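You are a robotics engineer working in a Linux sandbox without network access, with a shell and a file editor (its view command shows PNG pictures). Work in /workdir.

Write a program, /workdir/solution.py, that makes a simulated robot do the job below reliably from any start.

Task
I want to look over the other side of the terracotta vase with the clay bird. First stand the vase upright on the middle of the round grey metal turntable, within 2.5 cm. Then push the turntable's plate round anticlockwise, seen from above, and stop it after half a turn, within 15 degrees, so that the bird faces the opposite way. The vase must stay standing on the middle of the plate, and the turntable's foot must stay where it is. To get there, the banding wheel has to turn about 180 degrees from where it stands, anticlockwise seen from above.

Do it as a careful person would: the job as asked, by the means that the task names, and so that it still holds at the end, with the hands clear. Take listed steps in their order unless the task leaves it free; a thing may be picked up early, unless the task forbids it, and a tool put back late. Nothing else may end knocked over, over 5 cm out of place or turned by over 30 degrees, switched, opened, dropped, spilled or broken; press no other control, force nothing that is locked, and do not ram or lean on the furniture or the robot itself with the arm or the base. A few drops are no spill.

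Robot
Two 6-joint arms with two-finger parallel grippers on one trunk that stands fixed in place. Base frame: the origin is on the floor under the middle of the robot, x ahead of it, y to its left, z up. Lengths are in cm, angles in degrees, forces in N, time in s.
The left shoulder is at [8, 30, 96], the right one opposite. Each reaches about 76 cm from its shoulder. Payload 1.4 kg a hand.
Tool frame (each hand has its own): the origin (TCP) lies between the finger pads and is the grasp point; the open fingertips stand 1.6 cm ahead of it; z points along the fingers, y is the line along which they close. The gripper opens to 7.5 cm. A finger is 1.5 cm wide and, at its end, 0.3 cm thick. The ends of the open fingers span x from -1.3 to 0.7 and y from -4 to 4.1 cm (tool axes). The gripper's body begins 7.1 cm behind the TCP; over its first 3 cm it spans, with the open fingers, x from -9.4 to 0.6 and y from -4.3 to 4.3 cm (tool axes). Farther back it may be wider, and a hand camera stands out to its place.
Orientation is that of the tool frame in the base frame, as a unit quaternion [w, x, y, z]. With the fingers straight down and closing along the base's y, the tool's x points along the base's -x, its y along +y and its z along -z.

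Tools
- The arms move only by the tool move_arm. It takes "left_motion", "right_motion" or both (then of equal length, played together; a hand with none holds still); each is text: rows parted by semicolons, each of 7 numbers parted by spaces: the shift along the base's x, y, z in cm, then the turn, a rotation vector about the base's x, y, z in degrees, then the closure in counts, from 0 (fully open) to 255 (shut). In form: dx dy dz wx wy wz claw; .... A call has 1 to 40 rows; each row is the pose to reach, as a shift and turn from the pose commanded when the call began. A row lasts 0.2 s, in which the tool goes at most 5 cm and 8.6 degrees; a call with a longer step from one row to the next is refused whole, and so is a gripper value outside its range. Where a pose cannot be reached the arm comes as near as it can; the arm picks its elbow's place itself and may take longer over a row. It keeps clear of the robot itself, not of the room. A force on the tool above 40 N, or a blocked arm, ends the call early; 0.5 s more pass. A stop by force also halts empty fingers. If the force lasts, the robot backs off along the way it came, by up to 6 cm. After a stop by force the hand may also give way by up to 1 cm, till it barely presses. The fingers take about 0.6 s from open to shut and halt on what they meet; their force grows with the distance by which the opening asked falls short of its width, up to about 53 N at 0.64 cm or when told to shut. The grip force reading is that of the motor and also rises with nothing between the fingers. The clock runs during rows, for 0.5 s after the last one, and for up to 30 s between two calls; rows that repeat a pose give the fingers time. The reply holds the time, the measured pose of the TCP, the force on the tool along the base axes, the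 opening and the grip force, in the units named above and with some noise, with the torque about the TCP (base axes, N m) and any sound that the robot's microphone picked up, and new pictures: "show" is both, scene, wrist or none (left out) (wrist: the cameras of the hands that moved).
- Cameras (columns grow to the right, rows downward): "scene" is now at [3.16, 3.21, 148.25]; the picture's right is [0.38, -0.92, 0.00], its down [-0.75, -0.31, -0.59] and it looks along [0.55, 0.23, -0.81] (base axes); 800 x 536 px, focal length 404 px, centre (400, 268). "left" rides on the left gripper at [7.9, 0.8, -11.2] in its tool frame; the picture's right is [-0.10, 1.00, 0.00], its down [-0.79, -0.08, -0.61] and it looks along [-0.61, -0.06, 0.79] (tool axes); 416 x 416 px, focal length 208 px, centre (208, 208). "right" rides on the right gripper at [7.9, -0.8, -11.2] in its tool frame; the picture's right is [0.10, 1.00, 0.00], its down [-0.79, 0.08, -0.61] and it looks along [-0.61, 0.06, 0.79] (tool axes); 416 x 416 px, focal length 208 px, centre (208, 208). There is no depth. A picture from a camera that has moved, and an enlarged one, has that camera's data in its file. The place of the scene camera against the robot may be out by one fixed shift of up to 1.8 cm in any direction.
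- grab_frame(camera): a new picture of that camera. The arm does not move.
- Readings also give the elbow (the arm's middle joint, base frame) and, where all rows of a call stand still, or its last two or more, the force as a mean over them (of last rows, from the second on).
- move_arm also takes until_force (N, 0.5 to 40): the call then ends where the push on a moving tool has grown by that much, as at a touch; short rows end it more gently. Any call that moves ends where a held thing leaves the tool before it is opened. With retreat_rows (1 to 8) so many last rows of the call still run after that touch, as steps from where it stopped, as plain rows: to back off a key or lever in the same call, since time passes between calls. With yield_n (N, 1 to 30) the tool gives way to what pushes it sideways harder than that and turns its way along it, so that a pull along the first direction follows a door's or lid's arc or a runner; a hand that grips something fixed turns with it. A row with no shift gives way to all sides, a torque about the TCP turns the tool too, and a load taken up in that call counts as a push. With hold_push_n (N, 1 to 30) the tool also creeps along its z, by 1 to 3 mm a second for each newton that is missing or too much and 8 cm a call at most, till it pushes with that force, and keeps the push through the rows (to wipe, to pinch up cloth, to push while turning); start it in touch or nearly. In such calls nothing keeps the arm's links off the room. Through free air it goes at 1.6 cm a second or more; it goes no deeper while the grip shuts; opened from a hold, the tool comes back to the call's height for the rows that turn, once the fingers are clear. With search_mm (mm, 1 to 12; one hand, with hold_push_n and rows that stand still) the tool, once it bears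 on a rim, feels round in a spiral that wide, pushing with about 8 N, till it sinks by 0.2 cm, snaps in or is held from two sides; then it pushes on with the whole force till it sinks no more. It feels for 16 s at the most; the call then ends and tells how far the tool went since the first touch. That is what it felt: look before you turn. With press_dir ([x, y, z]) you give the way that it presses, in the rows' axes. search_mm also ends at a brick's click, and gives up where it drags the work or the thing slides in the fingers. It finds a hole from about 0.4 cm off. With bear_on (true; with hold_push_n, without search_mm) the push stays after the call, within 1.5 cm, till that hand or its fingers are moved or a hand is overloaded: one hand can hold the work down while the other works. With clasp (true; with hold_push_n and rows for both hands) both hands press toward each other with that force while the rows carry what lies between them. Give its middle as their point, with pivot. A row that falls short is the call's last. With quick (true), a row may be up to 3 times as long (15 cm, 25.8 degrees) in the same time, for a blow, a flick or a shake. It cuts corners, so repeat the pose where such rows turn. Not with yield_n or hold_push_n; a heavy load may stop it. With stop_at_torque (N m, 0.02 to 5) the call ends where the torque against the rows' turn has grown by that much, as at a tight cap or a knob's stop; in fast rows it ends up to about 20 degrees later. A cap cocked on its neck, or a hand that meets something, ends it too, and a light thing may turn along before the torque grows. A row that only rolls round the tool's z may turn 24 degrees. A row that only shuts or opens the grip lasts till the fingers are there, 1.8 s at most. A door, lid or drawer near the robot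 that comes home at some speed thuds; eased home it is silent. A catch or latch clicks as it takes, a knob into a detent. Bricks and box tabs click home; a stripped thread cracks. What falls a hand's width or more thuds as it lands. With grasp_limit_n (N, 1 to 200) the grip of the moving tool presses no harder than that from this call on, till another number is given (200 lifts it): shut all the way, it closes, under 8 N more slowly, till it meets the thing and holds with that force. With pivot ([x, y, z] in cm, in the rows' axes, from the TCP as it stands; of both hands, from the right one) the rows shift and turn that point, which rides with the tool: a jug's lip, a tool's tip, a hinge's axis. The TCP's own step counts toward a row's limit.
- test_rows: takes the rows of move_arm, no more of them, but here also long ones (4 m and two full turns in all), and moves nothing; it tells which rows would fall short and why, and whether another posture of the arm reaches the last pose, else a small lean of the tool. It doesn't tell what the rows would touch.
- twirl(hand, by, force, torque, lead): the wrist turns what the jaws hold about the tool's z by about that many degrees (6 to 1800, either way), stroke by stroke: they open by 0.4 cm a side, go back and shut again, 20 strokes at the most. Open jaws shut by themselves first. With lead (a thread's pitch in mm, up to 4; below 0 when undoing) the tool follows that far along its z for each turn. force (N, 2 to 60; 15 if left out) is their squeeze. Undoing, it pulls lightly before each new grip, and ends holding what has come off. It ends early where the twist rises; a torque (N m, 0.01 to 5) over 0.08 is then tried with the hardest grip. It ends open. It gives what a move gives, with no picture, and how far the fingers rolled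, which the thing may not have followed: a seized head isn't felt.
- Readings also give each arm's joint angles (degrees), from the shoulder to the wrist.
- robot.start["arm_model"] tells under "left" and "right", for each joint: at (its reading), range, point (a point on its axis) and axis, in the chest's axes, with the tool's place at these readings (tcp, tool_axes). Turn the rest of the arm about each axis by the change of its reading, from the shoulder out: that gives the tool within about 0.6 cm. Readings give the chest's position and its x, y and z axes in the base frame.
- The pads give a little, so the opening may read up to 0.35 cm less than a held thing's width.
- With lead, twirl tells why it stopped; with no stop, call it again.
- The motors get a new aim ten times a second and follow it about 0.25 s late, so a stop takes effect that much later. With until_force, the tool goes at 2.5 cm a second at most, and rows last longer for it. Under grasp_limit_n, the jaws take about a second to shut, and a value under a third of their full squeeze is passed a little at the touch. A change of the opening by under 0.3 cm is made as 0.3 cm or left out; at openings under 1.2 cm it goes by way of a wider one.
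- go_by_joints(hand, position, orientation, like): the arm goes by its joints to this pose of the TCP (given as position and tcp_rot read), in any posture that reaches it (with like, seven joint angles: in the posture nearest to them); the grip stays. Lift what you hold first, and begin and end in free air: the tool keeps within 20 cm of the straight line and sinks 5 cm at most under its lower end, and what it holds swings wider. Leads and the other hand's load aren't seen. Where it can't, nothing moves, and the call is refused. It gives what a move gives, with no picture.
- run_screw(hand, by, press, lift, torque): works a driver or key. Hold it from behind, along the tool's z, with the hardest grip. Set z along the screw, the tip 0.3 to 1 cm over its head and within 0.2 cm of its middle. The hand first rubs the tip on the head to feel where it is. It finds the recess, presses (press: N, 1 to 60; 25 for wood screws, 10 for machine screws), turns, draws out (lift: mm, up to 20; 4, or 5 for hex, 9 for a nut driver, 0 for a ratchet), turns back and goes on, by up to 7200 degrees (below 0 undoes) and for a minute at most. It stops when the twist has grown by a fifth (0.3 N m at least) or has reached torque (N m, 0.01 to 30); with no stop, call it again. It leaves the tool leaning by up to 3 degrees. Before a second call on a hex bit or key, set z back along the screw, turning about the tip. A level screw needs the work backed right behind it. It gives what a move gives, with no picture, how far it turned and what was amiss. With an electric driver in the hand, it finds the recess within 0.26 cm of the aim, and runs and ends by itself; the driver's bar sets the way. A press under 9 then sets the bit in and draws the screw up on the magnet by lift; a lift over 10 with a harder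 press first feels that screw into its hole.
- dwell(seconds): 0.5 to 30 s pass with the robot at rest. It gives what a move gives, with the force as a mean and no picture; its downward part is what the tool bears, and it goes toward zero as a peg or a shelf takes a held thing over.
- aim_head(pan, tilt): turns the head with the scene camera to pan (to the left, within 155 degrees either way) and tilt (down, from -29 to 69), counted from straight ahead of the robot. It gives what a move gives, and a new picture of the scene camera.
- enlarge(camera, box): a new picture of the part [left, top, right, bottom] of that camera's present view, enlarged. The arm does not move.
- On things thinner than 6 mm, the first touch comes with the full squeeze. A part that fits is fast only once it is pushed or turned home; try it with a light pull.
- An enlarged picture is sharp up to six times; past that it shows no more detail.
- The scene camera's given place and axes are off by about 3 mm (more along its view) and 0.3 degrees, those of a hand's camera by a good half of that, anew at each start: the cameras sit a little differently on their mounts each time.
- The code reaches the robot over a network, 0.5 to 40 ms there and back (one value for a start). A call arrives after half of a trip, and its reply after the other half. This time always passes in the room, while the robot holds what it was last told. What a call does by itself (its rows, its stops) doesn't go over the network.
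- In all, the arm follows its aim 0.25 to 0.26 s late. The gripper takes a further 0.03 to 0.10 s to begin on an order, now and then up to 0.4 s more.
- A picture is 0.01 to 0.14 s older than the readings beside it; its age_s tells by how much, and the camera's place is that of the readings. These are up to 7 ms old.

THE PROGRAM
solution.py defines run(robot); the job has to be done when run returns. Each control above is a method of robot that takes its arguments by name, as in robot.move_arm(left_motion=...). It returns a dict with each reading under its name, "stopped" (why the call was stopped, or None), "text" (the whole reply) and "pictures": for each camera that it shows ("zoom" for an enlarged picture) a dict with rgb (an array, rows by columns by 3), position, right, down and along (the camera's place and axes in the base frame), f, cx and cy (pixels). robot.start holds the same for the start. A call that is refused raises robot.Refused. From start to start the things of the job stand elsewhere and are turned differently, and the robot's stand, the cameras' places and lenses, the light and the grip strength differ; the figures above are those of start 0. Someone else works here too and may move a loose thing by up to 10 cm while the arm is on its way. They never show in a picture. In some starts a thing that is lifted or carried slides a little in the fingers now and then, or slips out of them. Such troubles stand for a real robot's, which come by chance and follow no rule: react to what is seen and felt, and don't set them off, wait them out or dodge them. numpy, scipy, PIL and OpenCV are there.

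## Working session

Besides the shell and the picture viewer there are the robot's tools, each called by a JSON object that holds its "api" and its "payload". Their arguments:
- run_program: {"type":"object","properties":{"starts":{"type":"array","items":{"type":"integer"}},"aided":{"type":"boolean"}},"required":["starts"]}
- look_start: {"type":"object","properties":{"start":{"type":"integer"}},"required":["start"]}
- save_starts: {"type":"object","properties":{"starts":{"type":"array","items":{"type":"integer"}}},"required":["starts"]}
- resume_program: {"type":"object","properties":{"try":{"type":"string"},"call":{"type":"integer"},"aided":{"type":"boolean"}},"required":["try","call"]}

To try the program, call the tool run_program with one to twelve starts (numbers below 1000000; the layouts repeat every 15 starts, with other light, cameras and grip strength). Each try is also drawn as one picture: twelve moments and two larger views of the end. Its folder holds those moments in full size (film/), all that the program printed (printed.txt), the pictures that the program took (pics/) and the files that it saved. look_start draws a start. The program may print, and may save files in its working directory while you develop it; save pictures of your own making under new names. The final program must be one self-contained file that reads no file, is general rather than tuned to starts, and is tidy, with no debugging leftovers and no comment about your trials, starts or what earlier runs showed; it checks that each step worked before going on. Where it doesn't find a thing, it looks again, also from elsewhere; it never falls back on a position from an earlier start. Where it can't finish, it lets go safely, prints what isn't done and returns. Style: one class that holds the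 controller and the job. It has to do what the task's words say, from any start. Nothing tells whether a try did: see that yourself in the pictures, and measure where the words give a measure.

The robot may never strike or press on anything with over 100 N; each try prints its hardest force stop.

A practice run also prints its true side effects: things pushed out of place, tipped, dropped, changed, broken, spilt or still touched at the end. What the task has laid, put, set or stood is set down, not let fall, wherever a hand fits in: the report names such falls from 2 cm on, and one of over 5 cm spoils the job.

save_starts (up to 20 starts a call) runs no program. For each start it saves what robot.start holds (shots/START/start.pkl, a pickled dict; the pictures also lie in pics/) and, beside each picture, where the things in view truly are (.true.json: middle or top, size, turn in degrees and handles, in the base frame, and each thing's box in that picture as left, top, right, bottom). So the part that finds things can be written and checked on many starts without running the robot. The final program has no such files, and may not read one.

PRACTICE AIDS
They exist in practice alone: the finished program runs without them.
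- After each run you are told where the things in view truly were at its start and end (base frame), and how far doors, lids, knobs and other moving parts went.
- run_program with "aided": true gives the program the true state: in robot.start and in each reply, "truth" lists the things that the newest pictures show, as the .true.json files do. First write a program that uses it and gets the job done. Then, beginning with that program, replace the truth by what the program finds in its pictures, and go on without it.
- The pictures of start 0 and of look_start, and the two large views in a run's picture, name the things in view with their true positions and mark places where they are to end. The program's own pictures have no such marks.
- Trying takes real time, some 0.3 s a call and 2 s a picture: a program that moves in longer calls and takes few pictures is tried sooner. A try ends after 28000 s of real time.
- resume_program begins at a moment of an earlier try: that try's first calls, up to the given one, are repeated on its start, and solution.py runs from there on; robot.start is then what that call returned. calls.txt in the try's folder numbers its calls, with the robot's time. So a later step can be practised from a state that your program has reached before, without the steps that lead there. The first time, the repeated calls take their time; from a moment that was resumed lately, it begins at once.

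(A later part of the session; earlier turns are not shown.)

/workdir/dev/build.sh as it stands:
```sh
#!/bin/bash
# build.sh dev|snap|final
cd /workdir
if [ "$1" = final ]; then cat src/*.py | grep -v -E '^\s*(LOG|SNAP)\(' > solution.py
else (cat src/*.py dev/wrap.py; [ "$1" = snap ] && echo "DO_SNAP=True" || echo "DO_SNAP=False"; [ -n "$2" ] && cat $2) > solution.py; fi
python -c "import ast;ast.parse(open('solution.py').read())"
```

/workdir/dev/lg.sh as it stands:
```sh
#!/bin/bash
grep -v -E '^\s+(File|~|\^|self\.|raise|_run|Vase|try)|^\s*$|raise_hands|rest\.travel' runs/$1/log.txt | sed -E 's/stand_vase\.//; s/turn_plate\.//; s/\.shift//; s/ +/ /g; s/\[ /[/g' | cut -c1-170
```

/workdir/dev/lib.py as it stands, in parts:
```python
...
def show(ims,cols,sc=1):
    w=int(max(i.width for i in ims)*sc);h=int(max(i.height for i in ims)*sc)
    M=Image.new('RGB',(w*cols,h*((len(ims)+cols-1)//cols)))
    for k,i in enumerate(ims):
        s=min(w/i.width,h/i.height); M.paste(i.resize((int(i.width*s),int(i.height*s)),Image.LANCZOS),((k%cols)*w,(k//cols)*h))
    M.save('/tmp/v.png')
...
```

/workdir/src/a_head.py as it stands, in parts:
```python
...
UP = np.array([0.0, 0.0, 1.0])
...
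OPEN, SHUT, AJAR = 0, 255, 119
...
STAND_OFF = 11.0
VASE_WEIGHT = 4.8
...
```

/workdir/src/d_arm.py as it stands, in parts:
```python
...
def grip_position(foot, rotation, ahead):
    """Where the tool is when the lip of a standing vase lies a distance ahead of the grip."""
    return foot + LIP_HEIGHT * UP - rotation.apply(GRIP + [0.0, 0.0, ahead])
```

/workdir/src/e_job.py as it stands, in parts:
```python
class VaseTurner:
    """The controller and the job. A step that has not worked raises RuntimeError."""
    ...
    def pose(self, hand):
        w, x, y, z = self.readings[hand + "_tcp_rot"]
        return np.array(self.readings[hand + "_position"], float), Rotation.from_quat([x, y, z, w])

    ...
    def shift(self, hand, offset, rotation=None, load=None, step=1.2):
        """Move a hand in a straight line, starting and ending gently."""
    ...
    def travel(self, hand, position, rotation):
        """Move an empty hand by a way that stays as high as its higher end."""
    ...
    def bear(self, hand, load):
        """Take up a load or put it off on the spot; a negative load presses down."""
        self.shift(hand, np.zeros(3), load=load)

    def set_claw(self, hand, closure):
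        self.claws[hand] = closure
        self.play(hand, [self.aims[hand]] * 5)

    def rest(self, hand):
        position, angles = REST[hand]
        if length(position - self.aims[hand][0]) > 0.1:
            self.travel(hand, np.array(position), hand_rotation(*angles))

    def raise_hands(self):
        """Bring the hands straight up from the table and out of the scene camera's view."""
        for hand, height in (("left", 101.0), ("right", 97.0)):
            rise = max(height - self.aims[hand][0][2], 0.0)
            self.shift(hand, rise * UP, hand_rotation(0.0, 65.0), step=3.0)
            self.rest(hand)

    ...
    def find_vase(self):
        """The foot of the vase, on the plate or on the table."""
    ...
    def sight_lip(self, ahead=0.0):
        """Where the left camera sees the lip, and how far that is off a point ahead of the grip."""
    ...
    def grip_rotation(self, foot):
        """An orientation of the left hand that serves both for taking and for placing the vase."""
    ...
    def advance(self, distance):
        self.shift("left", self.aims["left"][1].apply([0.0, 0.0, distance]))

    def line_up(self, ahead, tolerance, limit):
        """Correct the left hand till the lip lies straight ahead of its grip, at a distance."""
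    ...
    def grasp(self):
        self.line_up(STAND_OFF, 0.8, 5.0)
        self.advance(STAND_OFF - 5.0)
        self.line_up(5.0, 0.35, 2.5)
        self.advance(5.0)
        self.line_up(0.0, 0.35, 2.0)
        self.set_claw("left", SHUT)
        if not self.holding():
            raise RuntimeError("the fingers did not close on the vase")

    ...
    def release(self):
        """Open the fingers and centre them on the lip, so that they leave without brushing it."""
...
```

```bash
cd /workdir && cat > dev/grip.py <<'E'
import sys,re,glob
for d in sys.argv[1:]:
    print('==',d); on=False; o=''
    for l in open(d+'/log.txt'):
        l=re.sub(r' +',' ',l.strip()).replace('[ ','[')
        if 'grasp.set_claw' in l: on=True
        if 'SETBACK' in l: o+='\n'+l[:60]
        if 'stand_vase.rest' in l or 'rest.travel' in l: on=False
        if not on: continue
        m=re.match(r'(\d+) (\S+) .* gap (\S+) (STOP)?.*\| v (.*)',l)
        if m: o+='\n'+' '.join([m[1],m[2].replace('stand_vase.','').replace('.shift',''),m[3],m[4] or '',m[5].replace('.0 ',' ')])
        elif l.startswith('lip in'): o+=' lip'+l[16:]
        elif l.startswith('sight'): o+=' ax ['+l.split('[')[2]
        elif l.startswith('down'): o+=' '+l
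    print(o[1:])
E
python dev/grip.py runs/010_start{20,29,31,37,39}
```

```text
== runs/010_start20
21 grasp.set_claw 5.81  [-6. 23.4 -8.3] yaw 46 tilt 0 w -0.0 ax [-1.48 -0.45] 0.94 lip [-0.55 0.09 0.02]
23 carry.bear 5.81  [-5.9 23.5 -8.3] yaw 46 tilt 0 w -0.0
24 carry 5.81  [-5.7 23.5 2.3] yaw 46 tilt 0 w -0.0 ax [-1.09 -1.03] 0.94 lip [-0.62 0.09 0.15]
27 carry 5.81  [-0.3 0. 2.2] yaw 46 tilt 2 w -0.0 ax [-1.86 -0.72] 0.93 lip [-0.56 0.09 0.01]
30 carry 5.81  [0.4 -0.7 2.4] yaw 46 tilt 2 w -0.0 ax [-1.99 -0.52] 0.92 lip [-0.57 0.08 0.03]
33 set_down 5.81  [0.6 -0.9 0.5] yaw 46 tilt 2 w -0.0
34 set_down.bear 5.81  [0.5 -0.9 -0.2] yaw 46 tilt 2 w 0.4 down [0.11 -0.3 -0. ] [1.69 -0.94] 0.82 ax [-1.13 -0.83] 0.92 lip [-0.59 0.1 0.09]
37 release.set_claw 7.49  [0.5 -0.6 0. ] yaw 46 tilt 0 w 0.4 ax [-0.81 0.6 ] 0.93 lip [-0.47 0.53 0.03]
39 release 7.49  [0.5 -0.6 0. ] yaw 46 tilt 0 w 0.4 ax [-1.04 0.71] 0.93 lip [-0.39 0.4 -0.07]
41 release 7.49  [0.5 -0.6 0. ] yaw 46 tilt 0 w 0.4 ax [-0.69 0.47] 0.94 lip [-0.67 -0.02 -0.12]
43 set_claw 7.49  [0.5 -0.6 0. ] yaw 46 tilt 0 w 0.4
44 advance 7.49  [0.5 -0.6 0. ] yaw 46 tilt 0 w 0.4
== runs/010_start29
35 grasp.set_claw 5.71  [13.8 36. -8.3] yaw 174 tilt 1 w -0.0 ax [-4.48 -2.95] 0.87 lip [-0.13 -0.11 -0.52]
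37 carry.bear 5.71  [13.8 36. -8.3] yaw 174 tilt 1 w -0.0
38 carry 5.71  [13.8 35.8 0.9] yaw 174 tilt 2 w -0.0 ax [-3.63 -2.62] 0.88 lip [-0.17 -0.11 -0.5 ]
40 carry 5.71  [13.8 35.8 2.4] yaw 174 tilt 2 w -0.0 ax [-3.67 -2.56] 0.87 lip [-0.18 -0.11 -0.47]
43 carry 5.71  [1.3 1.2 3.3] yaw 173 tilt 4 w -0.0 ax [-4.74 -0.92] 0.90 lip [-0.21 -0.1 -0.52]
46 carry 5.71  [0.7 -0.4 3.2] yaw 173 tilt 4 w -0.0 ax [-4.83 -0.82] 0.89 lip [-0.17 -0.09 -0.51]
49 set_down 5.71  [0.8 -0.4 0. ] yaw 173 tilt 4 w -0.0
50 set_down.bear 5.71  [0.9 -0.4 -0.1] yaw 173 tilt 4 w 3.5 down [0.61 -0.09 0. ] [-1. -3.64] 0.79 ax [-4.65 -0.72] 0.91 lip [-0.19 -0.14 -0.5 ]
53 release.set_claw 7.51  [0.8 0.1 0. ] yaw 168 tilt 0 w -8.7 ax [-2.98 2.6 ] 0.92 lip [0.01 0.79 -0.68]
55 release 7.51  [0.8 0.1 0. ] yaw 168 tilt 0 w -8.6 ax [-3.58 2.92] 0.91 lip [-0.81 0.42 -0.96]
57 release 7.51  [0.8 0.1 0. ] yaw 168 tilt 0 w -8.7 ax [-3.62 2.78] 0.93 lip [-1.11 -0.1 -1.23]
59 set_claw 7.51  [0.8 0.1 0. ] yaw 168 tilt 0 w -8.7
60 advance 7.51  [0.3 0.3 0. ] yaw 156 tilt 0 w -10.4
== runs/010_start31
27 grasp.set_claw 5.79  [5.9 37.5 -8.2] yaw 166 tilt 1 w -0.0 ax [2.77 -1.87] 0.91 lip [0.37 -0.32 -0.18]
29 carry.bear 5.79  [5.9 37.3 -8.2] yaw 166 tilt 0 w -0.0
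30 carry 5.79  [5.9 37.3 1.5] yaw 166 tilt 1 w -0.0 ax [3.52 -1.44] 0.88 lip [0.33 -0.36 -0.15]
32 carry 5.79  [6. 37.4 3. ] yaw 166 tilt 1 w -0.0 ax [3.05 -1.31] 0.87 lip [0.32 -0.31 -0.13]
35 carry 5.79  [0.2 -1. 4. ] yaw 165 tilt 2 w -0.0 ax [2.58 -0.85] 0.82 lip [0.37 -0.31 -0.18]
38 carry 5.79  [0.1 0. 3.1] yaw 165 tilt 2 w -0.0 ax [2.6 -0.96] 0.87 lip [0.43 -0.3 -0.32]
41 set_down 5.79  [0. 0.1 1. ] yaw 165 tilt 2 w -0.0
42 set_down.bear 5.79  [-0.6 0.6 -0.1] yaw 165 tilt 2 w -8.2 down [-1.33 0.13 0. ] [-0.33 1.17] 0.73 ax [3.47 -2.02] 0.87 lip [0.44 -0.33 -0.26]
45 release.set_claw 7.5  [-0.8 0.4 0. ] yaw 165 tilt 0 w -8.1 ax [2.39 -3.11] 0.90 lip [0.66 -0.73 -0.52]
47 release 7.5  [-0.8 0.4 0. ] yaw 165 tilt 0 w -8.1 ax [1.83 -3.08] 0.89 lip [1.69 -0.49 -0.45]
49 release 7.5  [-0.8 0.4 0. ] yaw 165 tilt 0 w -8.1 ax [1.34 -2.79] 0.88 lip [1.54 0.11 -0.5 ]
51 set_claw 7.5  [-0.8 0.4 0. ] yaw 165 tilt 0 w -8.1
52 advance 7.5  [-0.8 0.4 0. ] yaw 165 tilt 0 w -8.1
== runs/010_start37
21 grasp.set_claw 5.8  [-3.9 21.6 -8.3] yaw -48 tilt 0 w -0.0 ax [0.02 -0.82] 0.70 lip [0.01 -0.01 0. ]
23 carry.bear 5.8  [-3.5 21.6 -8. ] yaw -48 tilt 1 w -0.0
24 carry 0.0 STOP [-2.7 21.8 -8.3] yaw -50 tilt 0 w -0.0
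25 set_claw 7.5  [-2.7 21.8 -8.3] yaw -50 tilt 0 w -0.0
26 advance 7.5  [-2.7 21.8 -8.3] yaw -50 tilt 0 w -0.0
SETBACK the left arm was stopped (stopped in row 7 (left han
41 grasp.set_claw 5.8  [-2.7 21.8 -8.3] yaw -50 tilt 0 w -0.0 ax [-1.02 -1.04] 0.75 lip [0.48 -0.03 0.02]
43 carry.bear 5.8  [-2.2 21.8 -8. ] yaw -50 tilt 1 w -0.0
44 carry 0.0 STOP [-1.2 21.6 -8.3] yaw -50 tilt 0 w -0.0
45 set_claw 7.47  [-1.2 21.6 -8.3] yaw -50 tilt 0 w -0.0
46 advance 7.47  [-1.2 21.6 -8.3] yaw -50 tilt 0 w -0.0
SETBACK the left arm was stopped (stopped in row 8 (left han
61 grasp.set_claw 5.77  [-1.2 21.7 -8.3] yaw -50 tilt 0 w -0.0 ax [-0.78 -1.25] 0.76 lip [0.67 -0.04 -0.07]
63 carry.bear 5.77  [-0.7 21.6 -8. ] yaw -49 tilt 1 w -0.0
64 carry 5.73  [-0.4 21.7 1.9] yaw -50 tilt 3 w -0.0 ax [-1.07 -2.11] 0.71 lip [0.76 -0.05 -0.03]
67 carry 5.68  [0.9 1. 2.5] yaw -50 tilt 7 w -0.0 ax [-4.31 -1.96] 0.72 lip [0.86 -0.03 -0.31]
70 carry 5.68  [-0.7 -0.7 2.4] yaw -50 tilt 7 w -0.0 ax [-4.22 -1.92] 0.70 lip [0.86 0.01 -0.32]
73 set_down 5.68  [-1.1 -0.4 -0.3] yaw -50 tilt 7 w -0.0
74 set_down.bear 5.68  [-1. -0.5 -0.4] yaw -50 tilt 7 w 1.2 down [-0.08 0.08 -0. ] [-1.02 -5.18] 0.44 ax [-4.67 -1.61] 0.72 lip [0.91 0.01 -0.44]
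77 release.set_claw 7.5  [-0.3 -0.3 -0.2] yaw -39 tilt 3 w 11.5 ax [-1.19 -0.38] 0.66 lip [0.61 0.8 0.33]
79 release 7.5  [-0.1 0. 0. ] yaw -35 tilt 0 w 14.5 ax [0.01 1.53] 0.73 lip [0.16 0.77 0.34]
81 release 7.5  [-0.1 0. 0. ] yaw -35 tilt 0 w 14.5 ax [-2.09 1.4 ] 0.75 lip [-0.51 0.37 0.2 ]
83 release 7.5  [-0.1 0. 0. ] yaw -35 tilt 0 w 14.5 ax [-1.75 1.39] 0.75 lip [-0.56 0.06 0.22]
85 set_claw 7.5  [-0.1 0. 0. ] yaw -35 tilt 0 w 14.5
86 advance 7.5  [-0.1 0. 0. ] yaw -35 tilt 0 w 14.5
== runs/010_start39
21 grasp.set_claw 5.7  [8.5 32.1 -8.3] yaw 93 tilt 1 w -0.0 ax [-1.35 0.02] 0.92 lip [0.22 -0.3 -0.25]
23 carry.bear 5.7  [8.6 32. -8.2] yaw 93 tilt 1 w -0.0
24 carry 5.7  [8.9 32. 1.4] yaw 93 tilt 1 w -0.0 ax [-1.5 0.1] 0.93 lip [0.27 -0.3 -0.27]
26 carry 5.7  [9. 32. 2.7] yaw 93 tilt 1 w -0.0 ax [-1.61 0.04] 0.93 lip [0.29 -0.27 -0.26]
29 carry 5.7  [0.8 -0.4 3.9] yaw 93 tilt 3 w -0.0 ax [-2.74 1.41] 0.90 lip [0.25 -0.26 -0.27]
32 set_down 5.7  [1.1 -0.6 -0.2] yaw 93 tilt 3 w 13.5
33 set_down.bear 5.7  [1. -0.6 -0.2] yaw 93 tilt 3 w 12.0 down [0.65 0.08 0. ] [-0.96 -2.62] 0.87 ax [-2.11 1.34] 0.87 lip [0.25 -0.24 -0.33]
36 release.set_claw 7.5  [1.3 -0.3 0. ] yaw 93 tilt 0 w 11.4 ax [-0.32 3.44] 0.95 lip [0.25 0.52 -0.05]
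38 release 7.5  [1.3 -0.3 0. ] yaw 93 tilt 0 w 11.4 ax [-0.41 3.41] 0.97 lip [-0.97 0.48 -0.18]
40 release 7.5  [1.3 -0.3 0. ] yaw 93 tilt 0 w 11.4 ax [-0.32 3.31] 0.92 lip [-1.37 -0.06 -0.43]
42 set_claw 7.5  [1.3 -0.3 0. ] yaw 93 tilt 0 w 11.4
43 advance 7.5  [1. -0.1 0. ] yaw 86 tilt 0 w 10.8
```

```bash
cd /workdir && cat > dev/x1.py <<'E'
def _exp(self):
    self.raise_hands()
    for k,force in enumerate((200,25,200,25,200,25,14,14)):
        foot=self.find_vase()
        self.robot.move_arm(left_motion='0 0 0 0 0 0 0',grasp_limit_n=force)
        rotation = self.grip_rotation(foot)
        self.travel("left", grip_position(foot, rotation, STAND_OFF), rotation)
        o=[force]
        def st():
            p,R=self.pose('left'); e=self.sight_lip()[1]
            o.append('%s g%.2f t%d'%(np.round(R.inv().apply(e),1)[::2],self.readings['left_finger_gap'],_T['bird vase']['tilt']))
        try:
            self.grasp(); o.append(self.readings['left_grip_force']); st()
            self.bear('left',VASE_WEIGHT)
            self.shift('left',10.5*UP,step=.9); st()
            self.robot.dwell(seconds=8); st()
            self.shift('left',-10.5*UP,step=.9)
            self.bear('left',0); st(); self.release()
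        except RuntimeError as e: o.append(str(e)[22:48]+' t=%.1f'%self.readings['clock'])
        print(*o)
        self.set_claw("left", OPEN); self.advance(-STAND_OFF); self.rest('left')
VaseTurner.run=_exp
E
dev/build.sh dev dev/x1.py
```

```text
(no output)
```

{"api": "run_program", "payload": {"starts": [37,20,42], "aided": true}}

```text
start 37: the program ran to its end; ended at 337 s after 225 calls; force stops 0; side effects: none; picture: runs/011_start37/film.png
truly, at the start (base frame, cm): bird vase middle [41.9, 19.8, 85.6], turned -48.0 degrees; banding wheel plate top [45.9, -1.8, 85.2], turned -41.0 degrees; banding wheel middle [45.9, -1.8, 84.5], turned to -0.0 degrees (shut 0.0, open 360.0); clay ball middle [30.7, 34.9, 78.1]; clay tub lid middle [49.1, 58.7, 82.1], turned -31.0 degrees; banding wheel stand middle [45.9, -1.8, 79.8], turned -41.0 degrees; clay tub middle [49.1, 58.7, 79.5], turned -31.0 degrees; round rolling board middle [66.3, 15.6, 77.2], turned -41.0 degrees; kingfisher sketch middle [69.3, 49.9, 77.0], its own corners [[57.2, 45.7, 77.0], [69.2, 37.1, 77.0], [81.4, 54.2, 77.0], [69.4, 62.8, 77.0]], 100% lying open; right table drawer middle [70.0, -19.9, 68.5], slid to 0.0 (shut 0.0, open 25.0); talc bottle cap middle [77.4, 7.8, 86.3], turned -41.0 degrees; talc bottle middle [77.4, 7.8, 81.8], turned -41.0 degrees
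truly, at the end (base frame, cm): bird vase middle [45.1, 21.0, 85.6], turned -49.0 degrees; banding wheel plate top [45.9, -1.8, 85.2], turned -41.0 degrees; banding wheel middle [45.9, -1.8, 84.5], turned to -0.0 degrees (shut 0.0, open 360.0); clay ball middle [30.7, 34.9, 78.1]; clay tub lid middle [49.1, 58.7, 82.1], turned -31.0 degrees; clay tub middle [49.1, 58.7, 79.5], turned -31.0 degrees; fan rotor middle [31.1, 77.6, 103.4], turned to 0.0 degrees (shut 0.0, open 180.0); banding wheel stand middle [45.9, -1.8, 79.8], turned -41.0 degrees; small round clay cutter middle [4.5, 57.4, 77.9], turned -41.0 degrees; left table drawer middle [16.8, 25.7, 68.5], slid to 0.0 (shut 0.0, open 25.0); desk fan middle [32.3, 81.6, 96.9], turned -17.0 degrees; large round clay cutter middle [9.8, 67.4, 77.9], turned -41.0 degrees
truly, parts that move: banding wheel turns from 0 (shut) to 360 (open) degrees: -0 at the start, -0 to -0 on the way, -0 at the end; right table drawer slides from 0 (shut) to 250 (open) mm: 0 at the start, 0 to 0 on the way, 0 at the end; fan rotor turns from 0 (shut) to 180 (open) degrees: 0 at the start, 0 to 0 on the way, 0 at the end; desk fan speed dial turns from 0 (shut) to 120 (open) degrees: 0 at the start, 0 to 0 on the way, 0 at the end; left table drawer slides from 0 (shut) to 250 (open) mm: 0 at the start, 0 to 0 on the way, 0 at the end
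200 54.1 [ 0.2 -0.1] g5.80 t0 [ 0.4 -0.2] g5.73 t4 [ 0.4 -0.2] g5.73 t4 [ 0.4 -0.2] g5.73 t3
25 21.9 [0.6 0.1] g5.82 t0 ed (stopped in row 8 (left t=77.1
200 53.7 [ 0.3 -0.1] g5.77 t0 [ 0.4 -0.1] g5.77 t1 [0.3 0. ] g5.77 t1 [ 0.4 -0.1] g5.77 t1
25 22.2 [0.9 0. ] g5.82 t0 [0.8 0.1] g5.82 t0 [0.8 0.1] g5.82 t0 [ 0.9 -0. ] g5.82 t0
200 53.7 [0.5 0.1] g5.80 t0 [ 0.5 -0.1] g5.77 t2 [ 0.5 -0. ] g5.77 t2 [ 0.5 -0.1] g5.77 t2
25 21.8 [ 0.6 -0.1] g5.82 t0 ed (stopped in row 7 (left t=238.9
14 16.2 [ 0.7 -0. ] g5.82 t0 [0.7 0. ] g5.82 t0 [ 0.7 -0. ] g5.82 t0 [0.7 0. ] g5.82 t0
14 17.0 [0.6 0.2] g5.82 t0 [0.6 0.1] g5.82 t0 [0.6 0.1] g5.82 t0 [ 0.9 -0. ] g5.80 t1

start 20: the program ran to its end; ended at 47 s after 41 calls; force stops 0; side effects: vase tipped; picture: runs/011_start20/film.png
truly, at the start (base frame, cm): bird vase middle [38.6, 26.3, 85.2], turned 46.0 degrees; banding wheel plate top [44.6, 2.9, 84.8], turned -42.0 degrees; banding wheel middle [44.6, 2.9, 84.1], turned to -0.0 degrees (shut 0.0, open 360.0); round rolling board middle [65.3, 20.0, 76.8], turned -42.0 degrees; small clay lump middle [69.0, 23.3, 77.3]; clay ball middle [30.2, 40.0, 77.7]; banding wheel stand middle [44.6, 2.9, 79.4], turned -42.0 degrees; talc bottle cap middle [76.3, 11.9, 85.9], turned -42.0 degrees; talc bottle middle [76.3, 11.9, 81.4], turned -42.0 degrees; kingfisher sketch middle [69.1, 54.2, 76.6], its own corners [[56.9, 50.2, 76.5], [68.7, 41.3, 76.6], [81.3, 58.1, 76.5], [69.5, 67.0, 76.6]], 100% lying open; clay tub lid middle [49.1, 63.4, 81.6], turned -32.0 degrees; clay tub middle [49.1, 63.4, 79.1], turned -32.0 degrees; ball stylus middle [85.3, 30.2, 77.0], turned -49.0 degrees; right table drawer middle [68.2, -15.7, 68.1], slid to 0.0 (shut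 0.0, open 25.0); modelling stick middle [87.7, 34.7, 77.0], turned -37.0 degrees; needle tool middle [76.4, 1.8, 77.1], turned 54.0 degrees
truly, at the end (base frame, cm): bird vase middle [38.4, 16.1, 83.1], turned 22.0 degrees; banding wheel plate top [44.6, 2.9, 84.8], turned -32.0 degrees; banding wheel middle [44.6, 2.9, 84.1], turned to 9.6 degrees (shut 0.0, open 360.0); clay ball middle [30.2, 40.0, 77.7]; clay tub lid middle [49.1, 63.4, 81.6], turned -32.0 degrees; clay tub middle [49.1, 63.4, 79.1], turned -32.0 degrees; fan rotor middle [31.5, 82.7, 103.0], turned to 0.0 degrees (shut 0.0, open 180.0); left table drawer middle [16.1, 31.1, 68.1], slid to 0.0 (shut 0.0, open 25.0); banding wheel stand middle [44.6, 2.9, 79.4], turned -42.0 degrees
truly, parts that move: banding wheel turns from 0 (shut) to 360 (open) degrees: -0 at the start, -0 to 9.6 on the way, 9.6 at the end; right table drawer slides from 0 (shut) to 250 (open) mm: 0 at the start, 0 to 0 on the way, 0 at the end; fan rotor turns from 0 (shut) to 180 (open) degrees: 0 at the start, 0 to 0 on the way, 0 at the end; left table drawer slides from 0 (shut) to 250 (open) mm: 0 at the start, 0 to 0 on the way, 0 at the end
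200 59.1 [-0.  -0.1] g5.83 t0 ed (stopped in row 11 (lef t=32.1
"solution.py", line 689, in run
    try: _run(_Proxy(robot))
         ~~~~^^^^^^^^^^^^^^^
  File "solution.py", line 653, in run
    VaseTurner(robot).run()
    ~~~~~~~~~~~~~~~~~~~~~^^
  File "solution.py", line 696, in _exp
    foot=self.find_vase()
  File "solution.py", line 463, in find_vase
    raise RuntimeError("the vase was not found standing")
RuntimeError: the vase was not found standing

start 42: the program ran to its end; ended at 90 s after 68 calls; force stops 0; side effects: vase tipped; picture: runs/011_start42/film.png
truly, at the start (base frame, cm): bird vase middle [49.1, 27.7, 84.7], turned 23.0 degrees; banding wheel plate top [50.1, 1.6, 84.3], turned -44.0 degrees; banding wheel middle [50.1, 1.6, 83.6], turned to -0.0 degrees (shut 0.0, open 360.0); clay ball middle [37.1, 39.2, 77.2]; banding wheel stand middle [50.1, 1.6, 78.9], turned -44.0 degrees; small round clay cutter middle [12.3, 63.2, 77.0], turned -44.0 degrees; right table drawer middle [73.0, -17.9, 67.6], slid to 0.0 (shut 0.0, open 25.0); clay tub lid middle [56.9, 61.8, 81.2], turned -34.0 degrees; clay tub middle [56.9, 61.8, 78.6], turned -34.0 degrees; rolled clay beak middle [69.9, 15.8, 76.8]; round rolling board middle [71.5, 17.8, 76.3], turned -44.0 degrees
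truly, at the end (base frame, cm): bird vase middle [36.9, 16.1, 80.1], turned 148.0 degrees; banding wheel plate top [50.1, 1.6, 84.3], turned -44.0 degrees; banding wheel middle [50.1, 1.6, 83.6], turned to -0.0 degrees (shut 0.0, open 360.0); clay ball middle [37.1, 39.2, 77.2]; clay tub lid middle [56.9, 61.8, 81.2], turned -34.0 degrees; fan rotor middle [40.0, 81.8, 102.5], turned to 0.0 degrees (shut 0.0, open 180.0); clay tub middle [56.9, 61.8, 78.6], turned -34.0 degrees; banding wheel stand middle [50.1, 1.6, 78.9], turned -44.0 degrees; large round clay cutter middle [18.1, 72.8, 77.0], turned -44.0 degrees
truly, parts that move: banding wheel turns from 0 (shut) to 360 (open) degrees: -0 at the start, -0 to -0 on the way, -0 at the end; right table drawer slides from 0 (shut) to 250 (open) mm: 0 at the start, 0 to 0 on the way, 0 at the end; fan rotor turns from 0 (shut) to 180 (open) degrees: 0 at the start, 0 to 0 on the way, 0 at the end
200 58.1 [0.2 0.3] g5.81 t0 [0.2 0.3] g5.81 t0 [0.2 0.3] g5.81 t0 [0.2 0.3] g5.81 t0
25 22.6 [0.2 0.2] g5.81 t0 ed (stopped in row 10 (lef t=74.8
"solution.py", line 689, in run
    try: _run(_Proxy(robot))
         ~~~~^^^^^^^^^^^^^^^
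  File "solution.py", line 653, in run
    VaseTurner(robot).run()
    ~~~~~~~~~~~~~~~~~~~~~^^
  File "solution.py", line 696, in _exp
    foot=self.find_vase()
  File "solution.py", line 463, in find_vase
    raise RuntimeError("the vase was not found standing")
RuntimeError: the vase was not found standing
```

```bash
cd /workdir && ls runs/011_start42 runs/011_start42/film; python - <<'E'
exec(open('dev/lib.py').read())
ims=[]
for s in (37,20,42):
    L=pickle.load(open(f'runs/011_start{s}/log.pkl','rb'))
    for i,e in enumerate(L):
        if e.get('stopped'):
            print(s,i,[l for l in e['text'].split('\n') if not l.startswith(('left','right','chest','head','clock'))], e['T']['bird vase'], L[i-1]['T']['bird vase']['centre'],L[i-1]['left_moment'],L[i-1]['left_contact_force'])
            ims.append(Image.fromarray(L[i-2]['pictures']['left']['rgb'][130:290,130:290]))
show(ims,5,1.9)
E
```

```text
runs/011_start42:
calls.txt
film
film.png
log.pkl
log.txt
pics
printed.txt
solution.py

runs/011_start42/film:
00_0s.png
01_12s.png
02_14s.png
03_21s.png
04_40s.png
05_52s.png
06_63s.png
07_75s.png
08_84s.png
09_85s.png
10_88s.png
11_90s.png
37 53 ['stopped in row 8 (left hand): the held thing left the tool; the commanded pose is now the measured one'] {'name': 'bird vase', 'centre': [43.6, 19.9, 85.6], 'size': [9.3, 9.5, 17.4], 'yaw': -51.0, 'tilt': 0, 'foot_top_z': [76.9, 94.3]} [42.8, 20.1, 85.9] [0.0, -0.01, 0.03] [-2.8, -0.2, -4.5]
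37 163 ['stopped in row 7 (left hand): the held thing left the tool; the commanded pose is now the measured one'] {'name': 'bird vase', 'centre': [44.5, 20.8, 85.6], 'size': [9.3, 9.5, 17.4], 'yaw': -49.0, 'tilt': 0, 'foot_top_z': [76.9, 94.4]} [44.0, 20.8, 85.8] [0.0, 0.01, 0.01] [-1.9, 0.0, -5.2]
20 26 ['stopped in row 11 (left hand): the held thing left the tool; the commanded pose is now the measured one'] {'name': 'bird vase', 'centre': [38.7, 22.2, 85.3], 'size': [9.3, 9.5, 17.4], 'yaw': 39.0, 'tilt': 31, 'foot_top_z': [74.4, 96.2]} [38.7, 26.4, 85.3] [0.07, -0.02, -0.01] [-2.6, 0.1, -3.4]
42 53 ['stopped in row 10 (left hand): the held thing left the tool; the commanded pose is now the measured one'] {'name': 'bird vase', 'centre': [35.8, 16.8, 80.2], 'size': [9.3, 9.5, 17.4], 'yaw': 146.0, 'tilt': 91, 'foot_top_z': [73.8, 86.7]} [49.4, 27.8, 84.9] [0.06, 0.02, -0.04] [-1.0, 0.1, -4.1]
```

View /tmp/v.png

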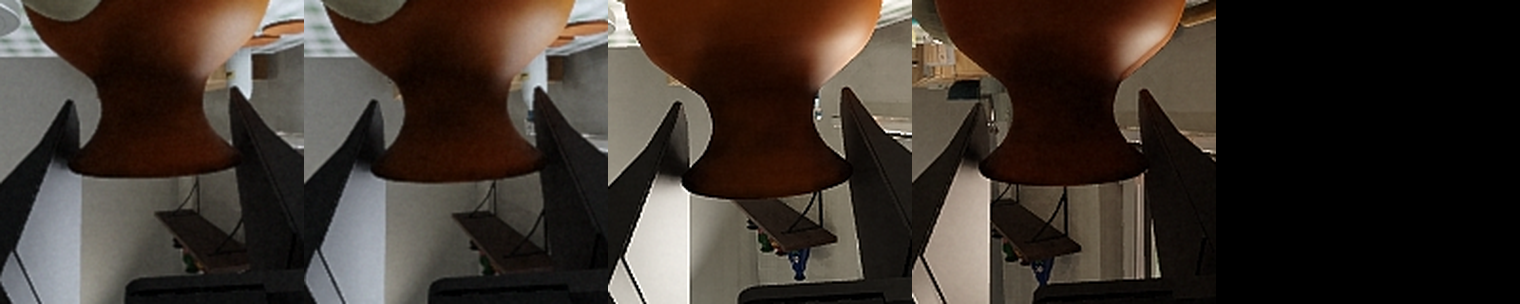

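```bash
cd /workdir && sed -i 's/^GRIP = .*/GRIP = np.array([-1.5, 0.0, -2.6])/; s/^STAND_OFF = .*/STAND_OFF = 12.5/' src/a_head.py && python - <<'E'
s=open('src/e_job.py').read()
s=s.replace('STAND_OFF - 5.0','STAND_OFF - 7.0').replace('self.line_up(5.0,','self.line_up(7.0,').replace('''        self.advance(5.0)
''','''        self.advance(3.5)
        self.line_up(3.5, 0.35, 2.5)
        self.advance(3.5)
''').replace("self.line_up(0.0, 0.35, 2.0)","self.line_up(0.0, 0.35, 2.5)")
open('src/e_job.py','w').write(s)
E
sed -i 's/(200,25,200,25,200,25,14,14)/(200,200,200,200,25,25,25,25)/' dev/x1.py; dev/build.sh dev dev/x1.py
```

```text
(no output)
```

{"api": "run_program", "payload": {"starts": [37,20,42], "aided": true}}

```text
start 37: the program ran to its end; ended at 339 s after 249 calls; force stops 0; side effects: bird vase was let fall 4 cm into its place; picture: runs/012_start37/film.png
truly, at the start (base frame, cm): bird vase middle [41.9, 19.8, 85.6], turned -48.0 degrees; banding wheel plate top [45.9, -1.8, 85.2], turned -41.0 degrees; banding wheel middle [45.9, -1.8, 84.5], turned to -0.0 degrees (shut 0.0, open 360.0); clay ball middle [30.7, 34.9, 78.1]; clay tub lid middle [49.1, 58.7, 82.1], turned -31.0 degrees; banding wheel stand middle [45.9, -1.8, 79.8], turned -41.0 degrees; clay tub middle [49.1, 58.7, 79.5], turned -31.0 degrees; round rolling board middle [66.3, 15.6, 77.2], turned -41.0 degrees; kingfisher sketch middle [69.3, 49.9, 77.0], its own corners [[57.2, 45.7, 77.0], [69.2, 37.1, 77.0], [81.4, 54.2, 77.0], [69.4, 62.8, 77.0]], 100% lying open; right table drawer middle [70.0, -19.9, 68.5], slid to 0.0 (shut 0.0, open 25.0); talc bottle cap middle [77.4, 7.8, 86.3], turned -41.0 degrees; talc bottle middle [77.4, 7.8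, 81.8], turned -41.0 degrees
truly, at the end (base frame, cm): bird vase middle [46.6, 18.7, 85.6], turned -50.0 degrees; banding wheel plate top [45.9, -1.8, 85.2], turned -41.0 degrees; banding wheel middle [45.9, -1.8, 84.5], turned to -0.0 degrees (shut 0.0, open 360.0); clay ball middle [30.7, 34.9, 78.1]; clay tub lid middle [49.1, 58.7, 82.1], turned -31.0 degrees; clay tub middle [49.1, 58.7, 79.5], turned -31.0 degrees; fan rotor middle [31.1, 77.6, 103.4], turned to 0.0 degrees (shut 0.0, open 180.0); banding wheel stand middle [45.9, -1.8, 79.8], turned -41.0 degrees; small round clay cutter middle [4.5, 57.4, 77.9], turned -41.0 degrees; left table drawer middle [16.8, 25.7, 68.5], slid to 0.0 (shut 0.0, open 25.0); desk fan middle [32.3, 81.6, 96.9], turned -17.0 degrees; large round clay cutter middle [9.8, 67.4, 77.9], turned -41.0 degrees
truly, parts that move: banding wheel turns from 0 (shut) to 360 (open) degrees: -0 at the start, -0 to -0 on the way, -0 at the end; right table drawer slides from 0 (shut) to 250 (open) mm: 0 at the start, 0 to 0 on the way, 0 at the end; fan rotor turns from 0 (shut) to 180 (open) degrees: 0 at the start, 0 to 0 on the way, 0 at the end; desk fan speed dial turns from 0 (shut) to 120 (open) degrees: 0 at the start, 0 to 0 on the way, 0 at the end; left table drawer slides from 0 (shut) to 250 (open) mm: 0 at the start, 0 to 0 on the way, 0 at the end
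200 54.1 [ 0.3 -0.1] g5.52 t0 [ 0.3 -0.1] g5.52 t1 [ 0.3 -0.1] g5.52 t1 [ 0.3 -0.1] g5.52 t0
200 54.1 [ 0.2 -0. ] g5.54 t0 [ 0.2 -0. ] g5.54 t1 [ 0.2 -0. ] g5.54 t1 [ 0.6 -0.4] g5.45 t4
200 54.6 [0.4 0.1] g5.54 t0 ed (stopped in row 9 (left t=125.2
200 53.9 [ 0.6 -0.2] g5.52 t0 ed (stopped in row 8 (left t=154.6
25 21.4 [ 0.5 -0.1] g5.54 t0 [ 0.5 -0.2] g5.54 t0 [ 0.5 -0.2] g5.54 t0 [ 0.5 -0.2] g5.54 t0
25 21.2 [-0.1 -0.1] g5.57 t0 ed (stopped in row 10 (lef t=233.6
25 20.5 [-0.2 -0. ] g5.57 t1 [-0.2 -0.1] g5.57 t1 [-0.3 -0.1] g5.57 t1 [-0.2 -0.1] g5.57 t1
25 21.3 [ 0.4 -0.4] g5.52 t0 [ 0.4 -0.4] g5.52 t1 [ 0.4 -0.3] g5.52 t1 [ 0.3 -0.4] g5.52 t1

start 20: the program ran to its end; ended at 351 s after 251 calls; force stops 0; side effects: vase tipped; vase was dropped, not set down; bird vase was let fall 14 cm into its place; picture: runs/012_start20/film.png
truly, at the start (base frame, cm): bird vase middle [38.6, 26.3, 85.2], turned 46.0 degrees; banding wheel plate top [44.6, 2.9, 84.8], turned -42.0 degrees; banding wheel middle [44.6, 2.9, 84.1], turned to -0.0 degrees (shut 0.0, open 360.0); round rolling board middle [65.3, 20.0, 76.8], turned -42.0 degrees; small clay lump middle [69.0, 23.3, 77.3]; clay ball middle [30.2, 40.0, 77.7]; banding wheel stand middle [44.6, 2.9, 79.4], turned -42.0 degrees; talc bottle cap middle [76.3, 11.9, 85.9], turned -42.0 degrees; talc bottle middle [76.3, 11.9, 81.4], turned -42.0 degrees; kingfisher sketch middle [69.1, 54.2, 76.6], its own corners [[56.9, 50.2, 76.5], [68.7, 41.3, 76.6], [81.3, 58.1, 76.5], [69.5, 67.0, 76.6]], 100% lying open; clay tub lid middle [49.1, 63.4, 81.6], turned -32.0 degrees; clay tub middle [49.1, 63.4, 79.1], turned -32.0 degrees; ball stylus middle [85.3, 30.2, 77.0], turned -49.0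 degrees; right table drawer middle [68.2, -15.7, 68.1], slid to 0.0 (shut 0.0, open 25.0); modelling stick middle [87.7, 34.7, 77.0], turned -37.0 degrees; needle tool middle [76.4, 1.8, 77.1], turned 54.0 degrees
truly, at the end (base frame, cm): bird vase middle [54.2, 19.5, 81.0], turned 51.0 degrees; banding wheel plate top [44.6, 2.9, 84.8], turned -42.0 degrees; banding wheel middle [44.6, 2.9, 84.1], turned to -0.0 degrees (shut 0.0, open 360.0); clay ball middle [30.2, 40.0, 77.7]; clay tub lid middle [49.1, 63.4, 81.6], turned -32.0 degrees; clay tub middle [49.1, 63.4, 79.1], turned -32.0 degrees; fan rotor middle [31.5, 82.7, 103.0], turned to 0.0 degrees (shut 0.0, open 180.0); left table drawer middle [16.1, 31.1, 68.1], slid to 0.0 (shut 0.0, open 25.0); banding wheel stand middle [44.6, 2.9, 79.4], turned -42.0 degrees
truly, parts that move: banding wheel turns from 0 (shut) to 360 (open) degrees: -0 at the start, -0 to -0 on the way, -0 at the end; right table drawer slides from 0 (shut) to 250 (open) mm: 0 at the start, 0 to 0 on the way, 0 at the end; fan rotor turns from 0 (shut) to 180 (open) degrees: 0 at the start, 0 to 0 on the way, 0 at the end; left table drawer slides from 0 (shut) to 250 (open) mm: 0 at the start, 0 to 0 on the way, 0 at the end
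200 59.3 [ 0.3 -0.2] g5.57 t0 [ 0.2 -0.1] g5.57 t0 [ 0.2 -0.1] g5.57 t0 [ 0.2 -0.1] g5.57 t1
200 58.8 [-0.3 -0.1] g5.57 t0 [-0.4 -0. ] g5.57 t1 [-0.4 -0. ] g5.57 t1 [-0.1 -0.4] g5.52 t0
200 58.9 [-0.3 -0.1] g5.57 t1 [-0.4 -0.1] g5.57 t1 [-0.4 -0.1] g5.57 t1 [-0.3 -0.1] g5.57 t1
200 59.0 [-0.3 -0.1] g5.57 t1 [-0.3 -0.1] g5.57 t1 [-0.3 -0.1] g5.57 t1 [ 0.  -0.6] g5.50 t1
25 24.1 [ 0.1 -0.3] g5.57 t0 ed (stopped in row 8 (left t=218.2
25 22.8 [-0.4 -0.1] g5.59 t1 [-0.4 -0.1] g5.59 t1 [-0.4 -0.1] g5.59 t1 [-0.4 -0.1] g5.59 t1
25 23.5 [ 0.2 -0.2] g5.59 t0 [ 0.2 -0.1] g5.59 t0 [ 0.2 -0.2] g5.59 t0 [ 0.3 -0.2] g5.59 t1
25 22.4 [ 0.1 -0.2] g5.57 t0 ed (stopped in row 13 (lef t=342.4

start 42: the program ran to its end; ended at 323 s after 241 calls; force stops 0; side effects: vase was dropped, not set down; bird vase was let fall 6 cm into its place; picture: runs/012_start42/film.png
truly, at the start (base frame, cm): bird vase middle [49.1, 27.7, 84.7], turned 23.0 degrees; banding wheel plate top [50.1, 1.6, 84.3], turned -44.0 degrees; banding wheel middle [50.1, 1.6, 83.6], turned to -0.0 degrees (shut 0.0, open 360.0); clay ball middle [37.1, 39.2, 77.2]; banding wheel stand middle [50.1, 1.6, 78.9], turned -44.0 degrees; small round clay cutter middle [12.3, 63.2, 77.0], turned -44.0 degrees; right table drawer middle [73.0, -17.9, 67.6], slid to 0.0 (shut 0.0, open 25.0); clay tub lid middle [56.9, 61.8, 81.2], turned -34.0 degrees; clay tub middle [56.9, 61.8, 78.6], turned -34.0 degrees; rolled clay beak middle [69.9, 15.8, 76.8]; round rolling board middle [71.5, 17.8, 76.3], turned -44.0 degrees
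truly, at the end (base frame, cm): bird vase middle [53.5, 29.8, 84.7], turned 38.0 degrees; banding wheel plate top [50.1, 1.6, 84.3], turned -44.0 degrees; banding wheel middle [50.1, 1.6, 83.6], turned to -0.0 degrees (shut 0.0, open 360.0); clay ball middle [37.1, 39.2, 77.2]; clay tub lid middle [56.9, 61.8, 81.2], turned -34.0 degrees; fan rotor middle [40.0, 81.8, 102.5], turned to 0.0 degrees (shut 0.0, open 180.0); small round clay cutter middle [12.3, 63.2, 77.0], turned -44.0 degrees; clay tub middle [56.9, 61.8, 78.6], turned -34.0 degrees; banding wheel stand middle [50.1, 1.6, 78.9], turned -44.0 degrees; large round clay cutter middle [18.1, 72.8, 77.0], turned -44.0 degrees
truly, parts that move: banding wheel turns from 0 (shut) to 360 (open) degrees: -0 at the start, -0 to -0 on the way, -0 at the end; right table drawer slides from 0 (shut) to 250 (open) mm: 0 at the start, 0 to 0 on the way, 0 at the end; fan rotor turns from 0 (shut) to 180 (open) degrees: 0 at the start, 0 to 0 on the way, 0 at the end
200 57.6 [0.1 0.4] g5.61 t0 ed (stopped in row 13 (lef t=32.9
200 58.3 [0.4 0.2] g5.58 t0 [0.4 0.2] g5.58 t0 [0.3 0.3] g5.58 t0 [0.4 0.2] g5.58 t0
200 57.7 [ 0.4 -0.2] g5.51 t0 [ 0.4 -0.2] g5.51 t1 [ 0.3 -0.1] g5.51 t1 [ 0.4 -0.2] g5.51 t1
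200 58.1 [-0. -0.] g5.54 t0 [ 0.1 -0. ] g5.54 t1 [-0.  0.] g5.54 t1 [ 0.  -0.1] g5.54 t1
25 21.8 [ 0.1 -0.2] g5.54 t0 [ 0.1 -0. ] g5.54 t1 [ 0.1 -0.1] g5.54 t1 [ 0.1 -0.2] g5.54 t0
25 22.6 [0.5 0. ] g5.58 t0 ed (stopped in row 8 (left t=240.7
25 21.1 [ 0.8 -0.5] g5.51 t0 [ 0.7 -0.4] g5.51 t0 [ 0.7 -0.4] g5.51 t0 [ 0.8 -0.5] g5.51 t0
25 21.5 [ 0.5 -0.3] g5.54 t0 ed (stopped in row 11 (lef t=314.8
```

```bash
cd /workdir && sed -i 's/^GRIP = .*/GRIP = np.array([-1.5, 0.0, -0.8])/' src/a_head.py; dev/build.sh dev dev/x1.py
```

```text
(no output)
```

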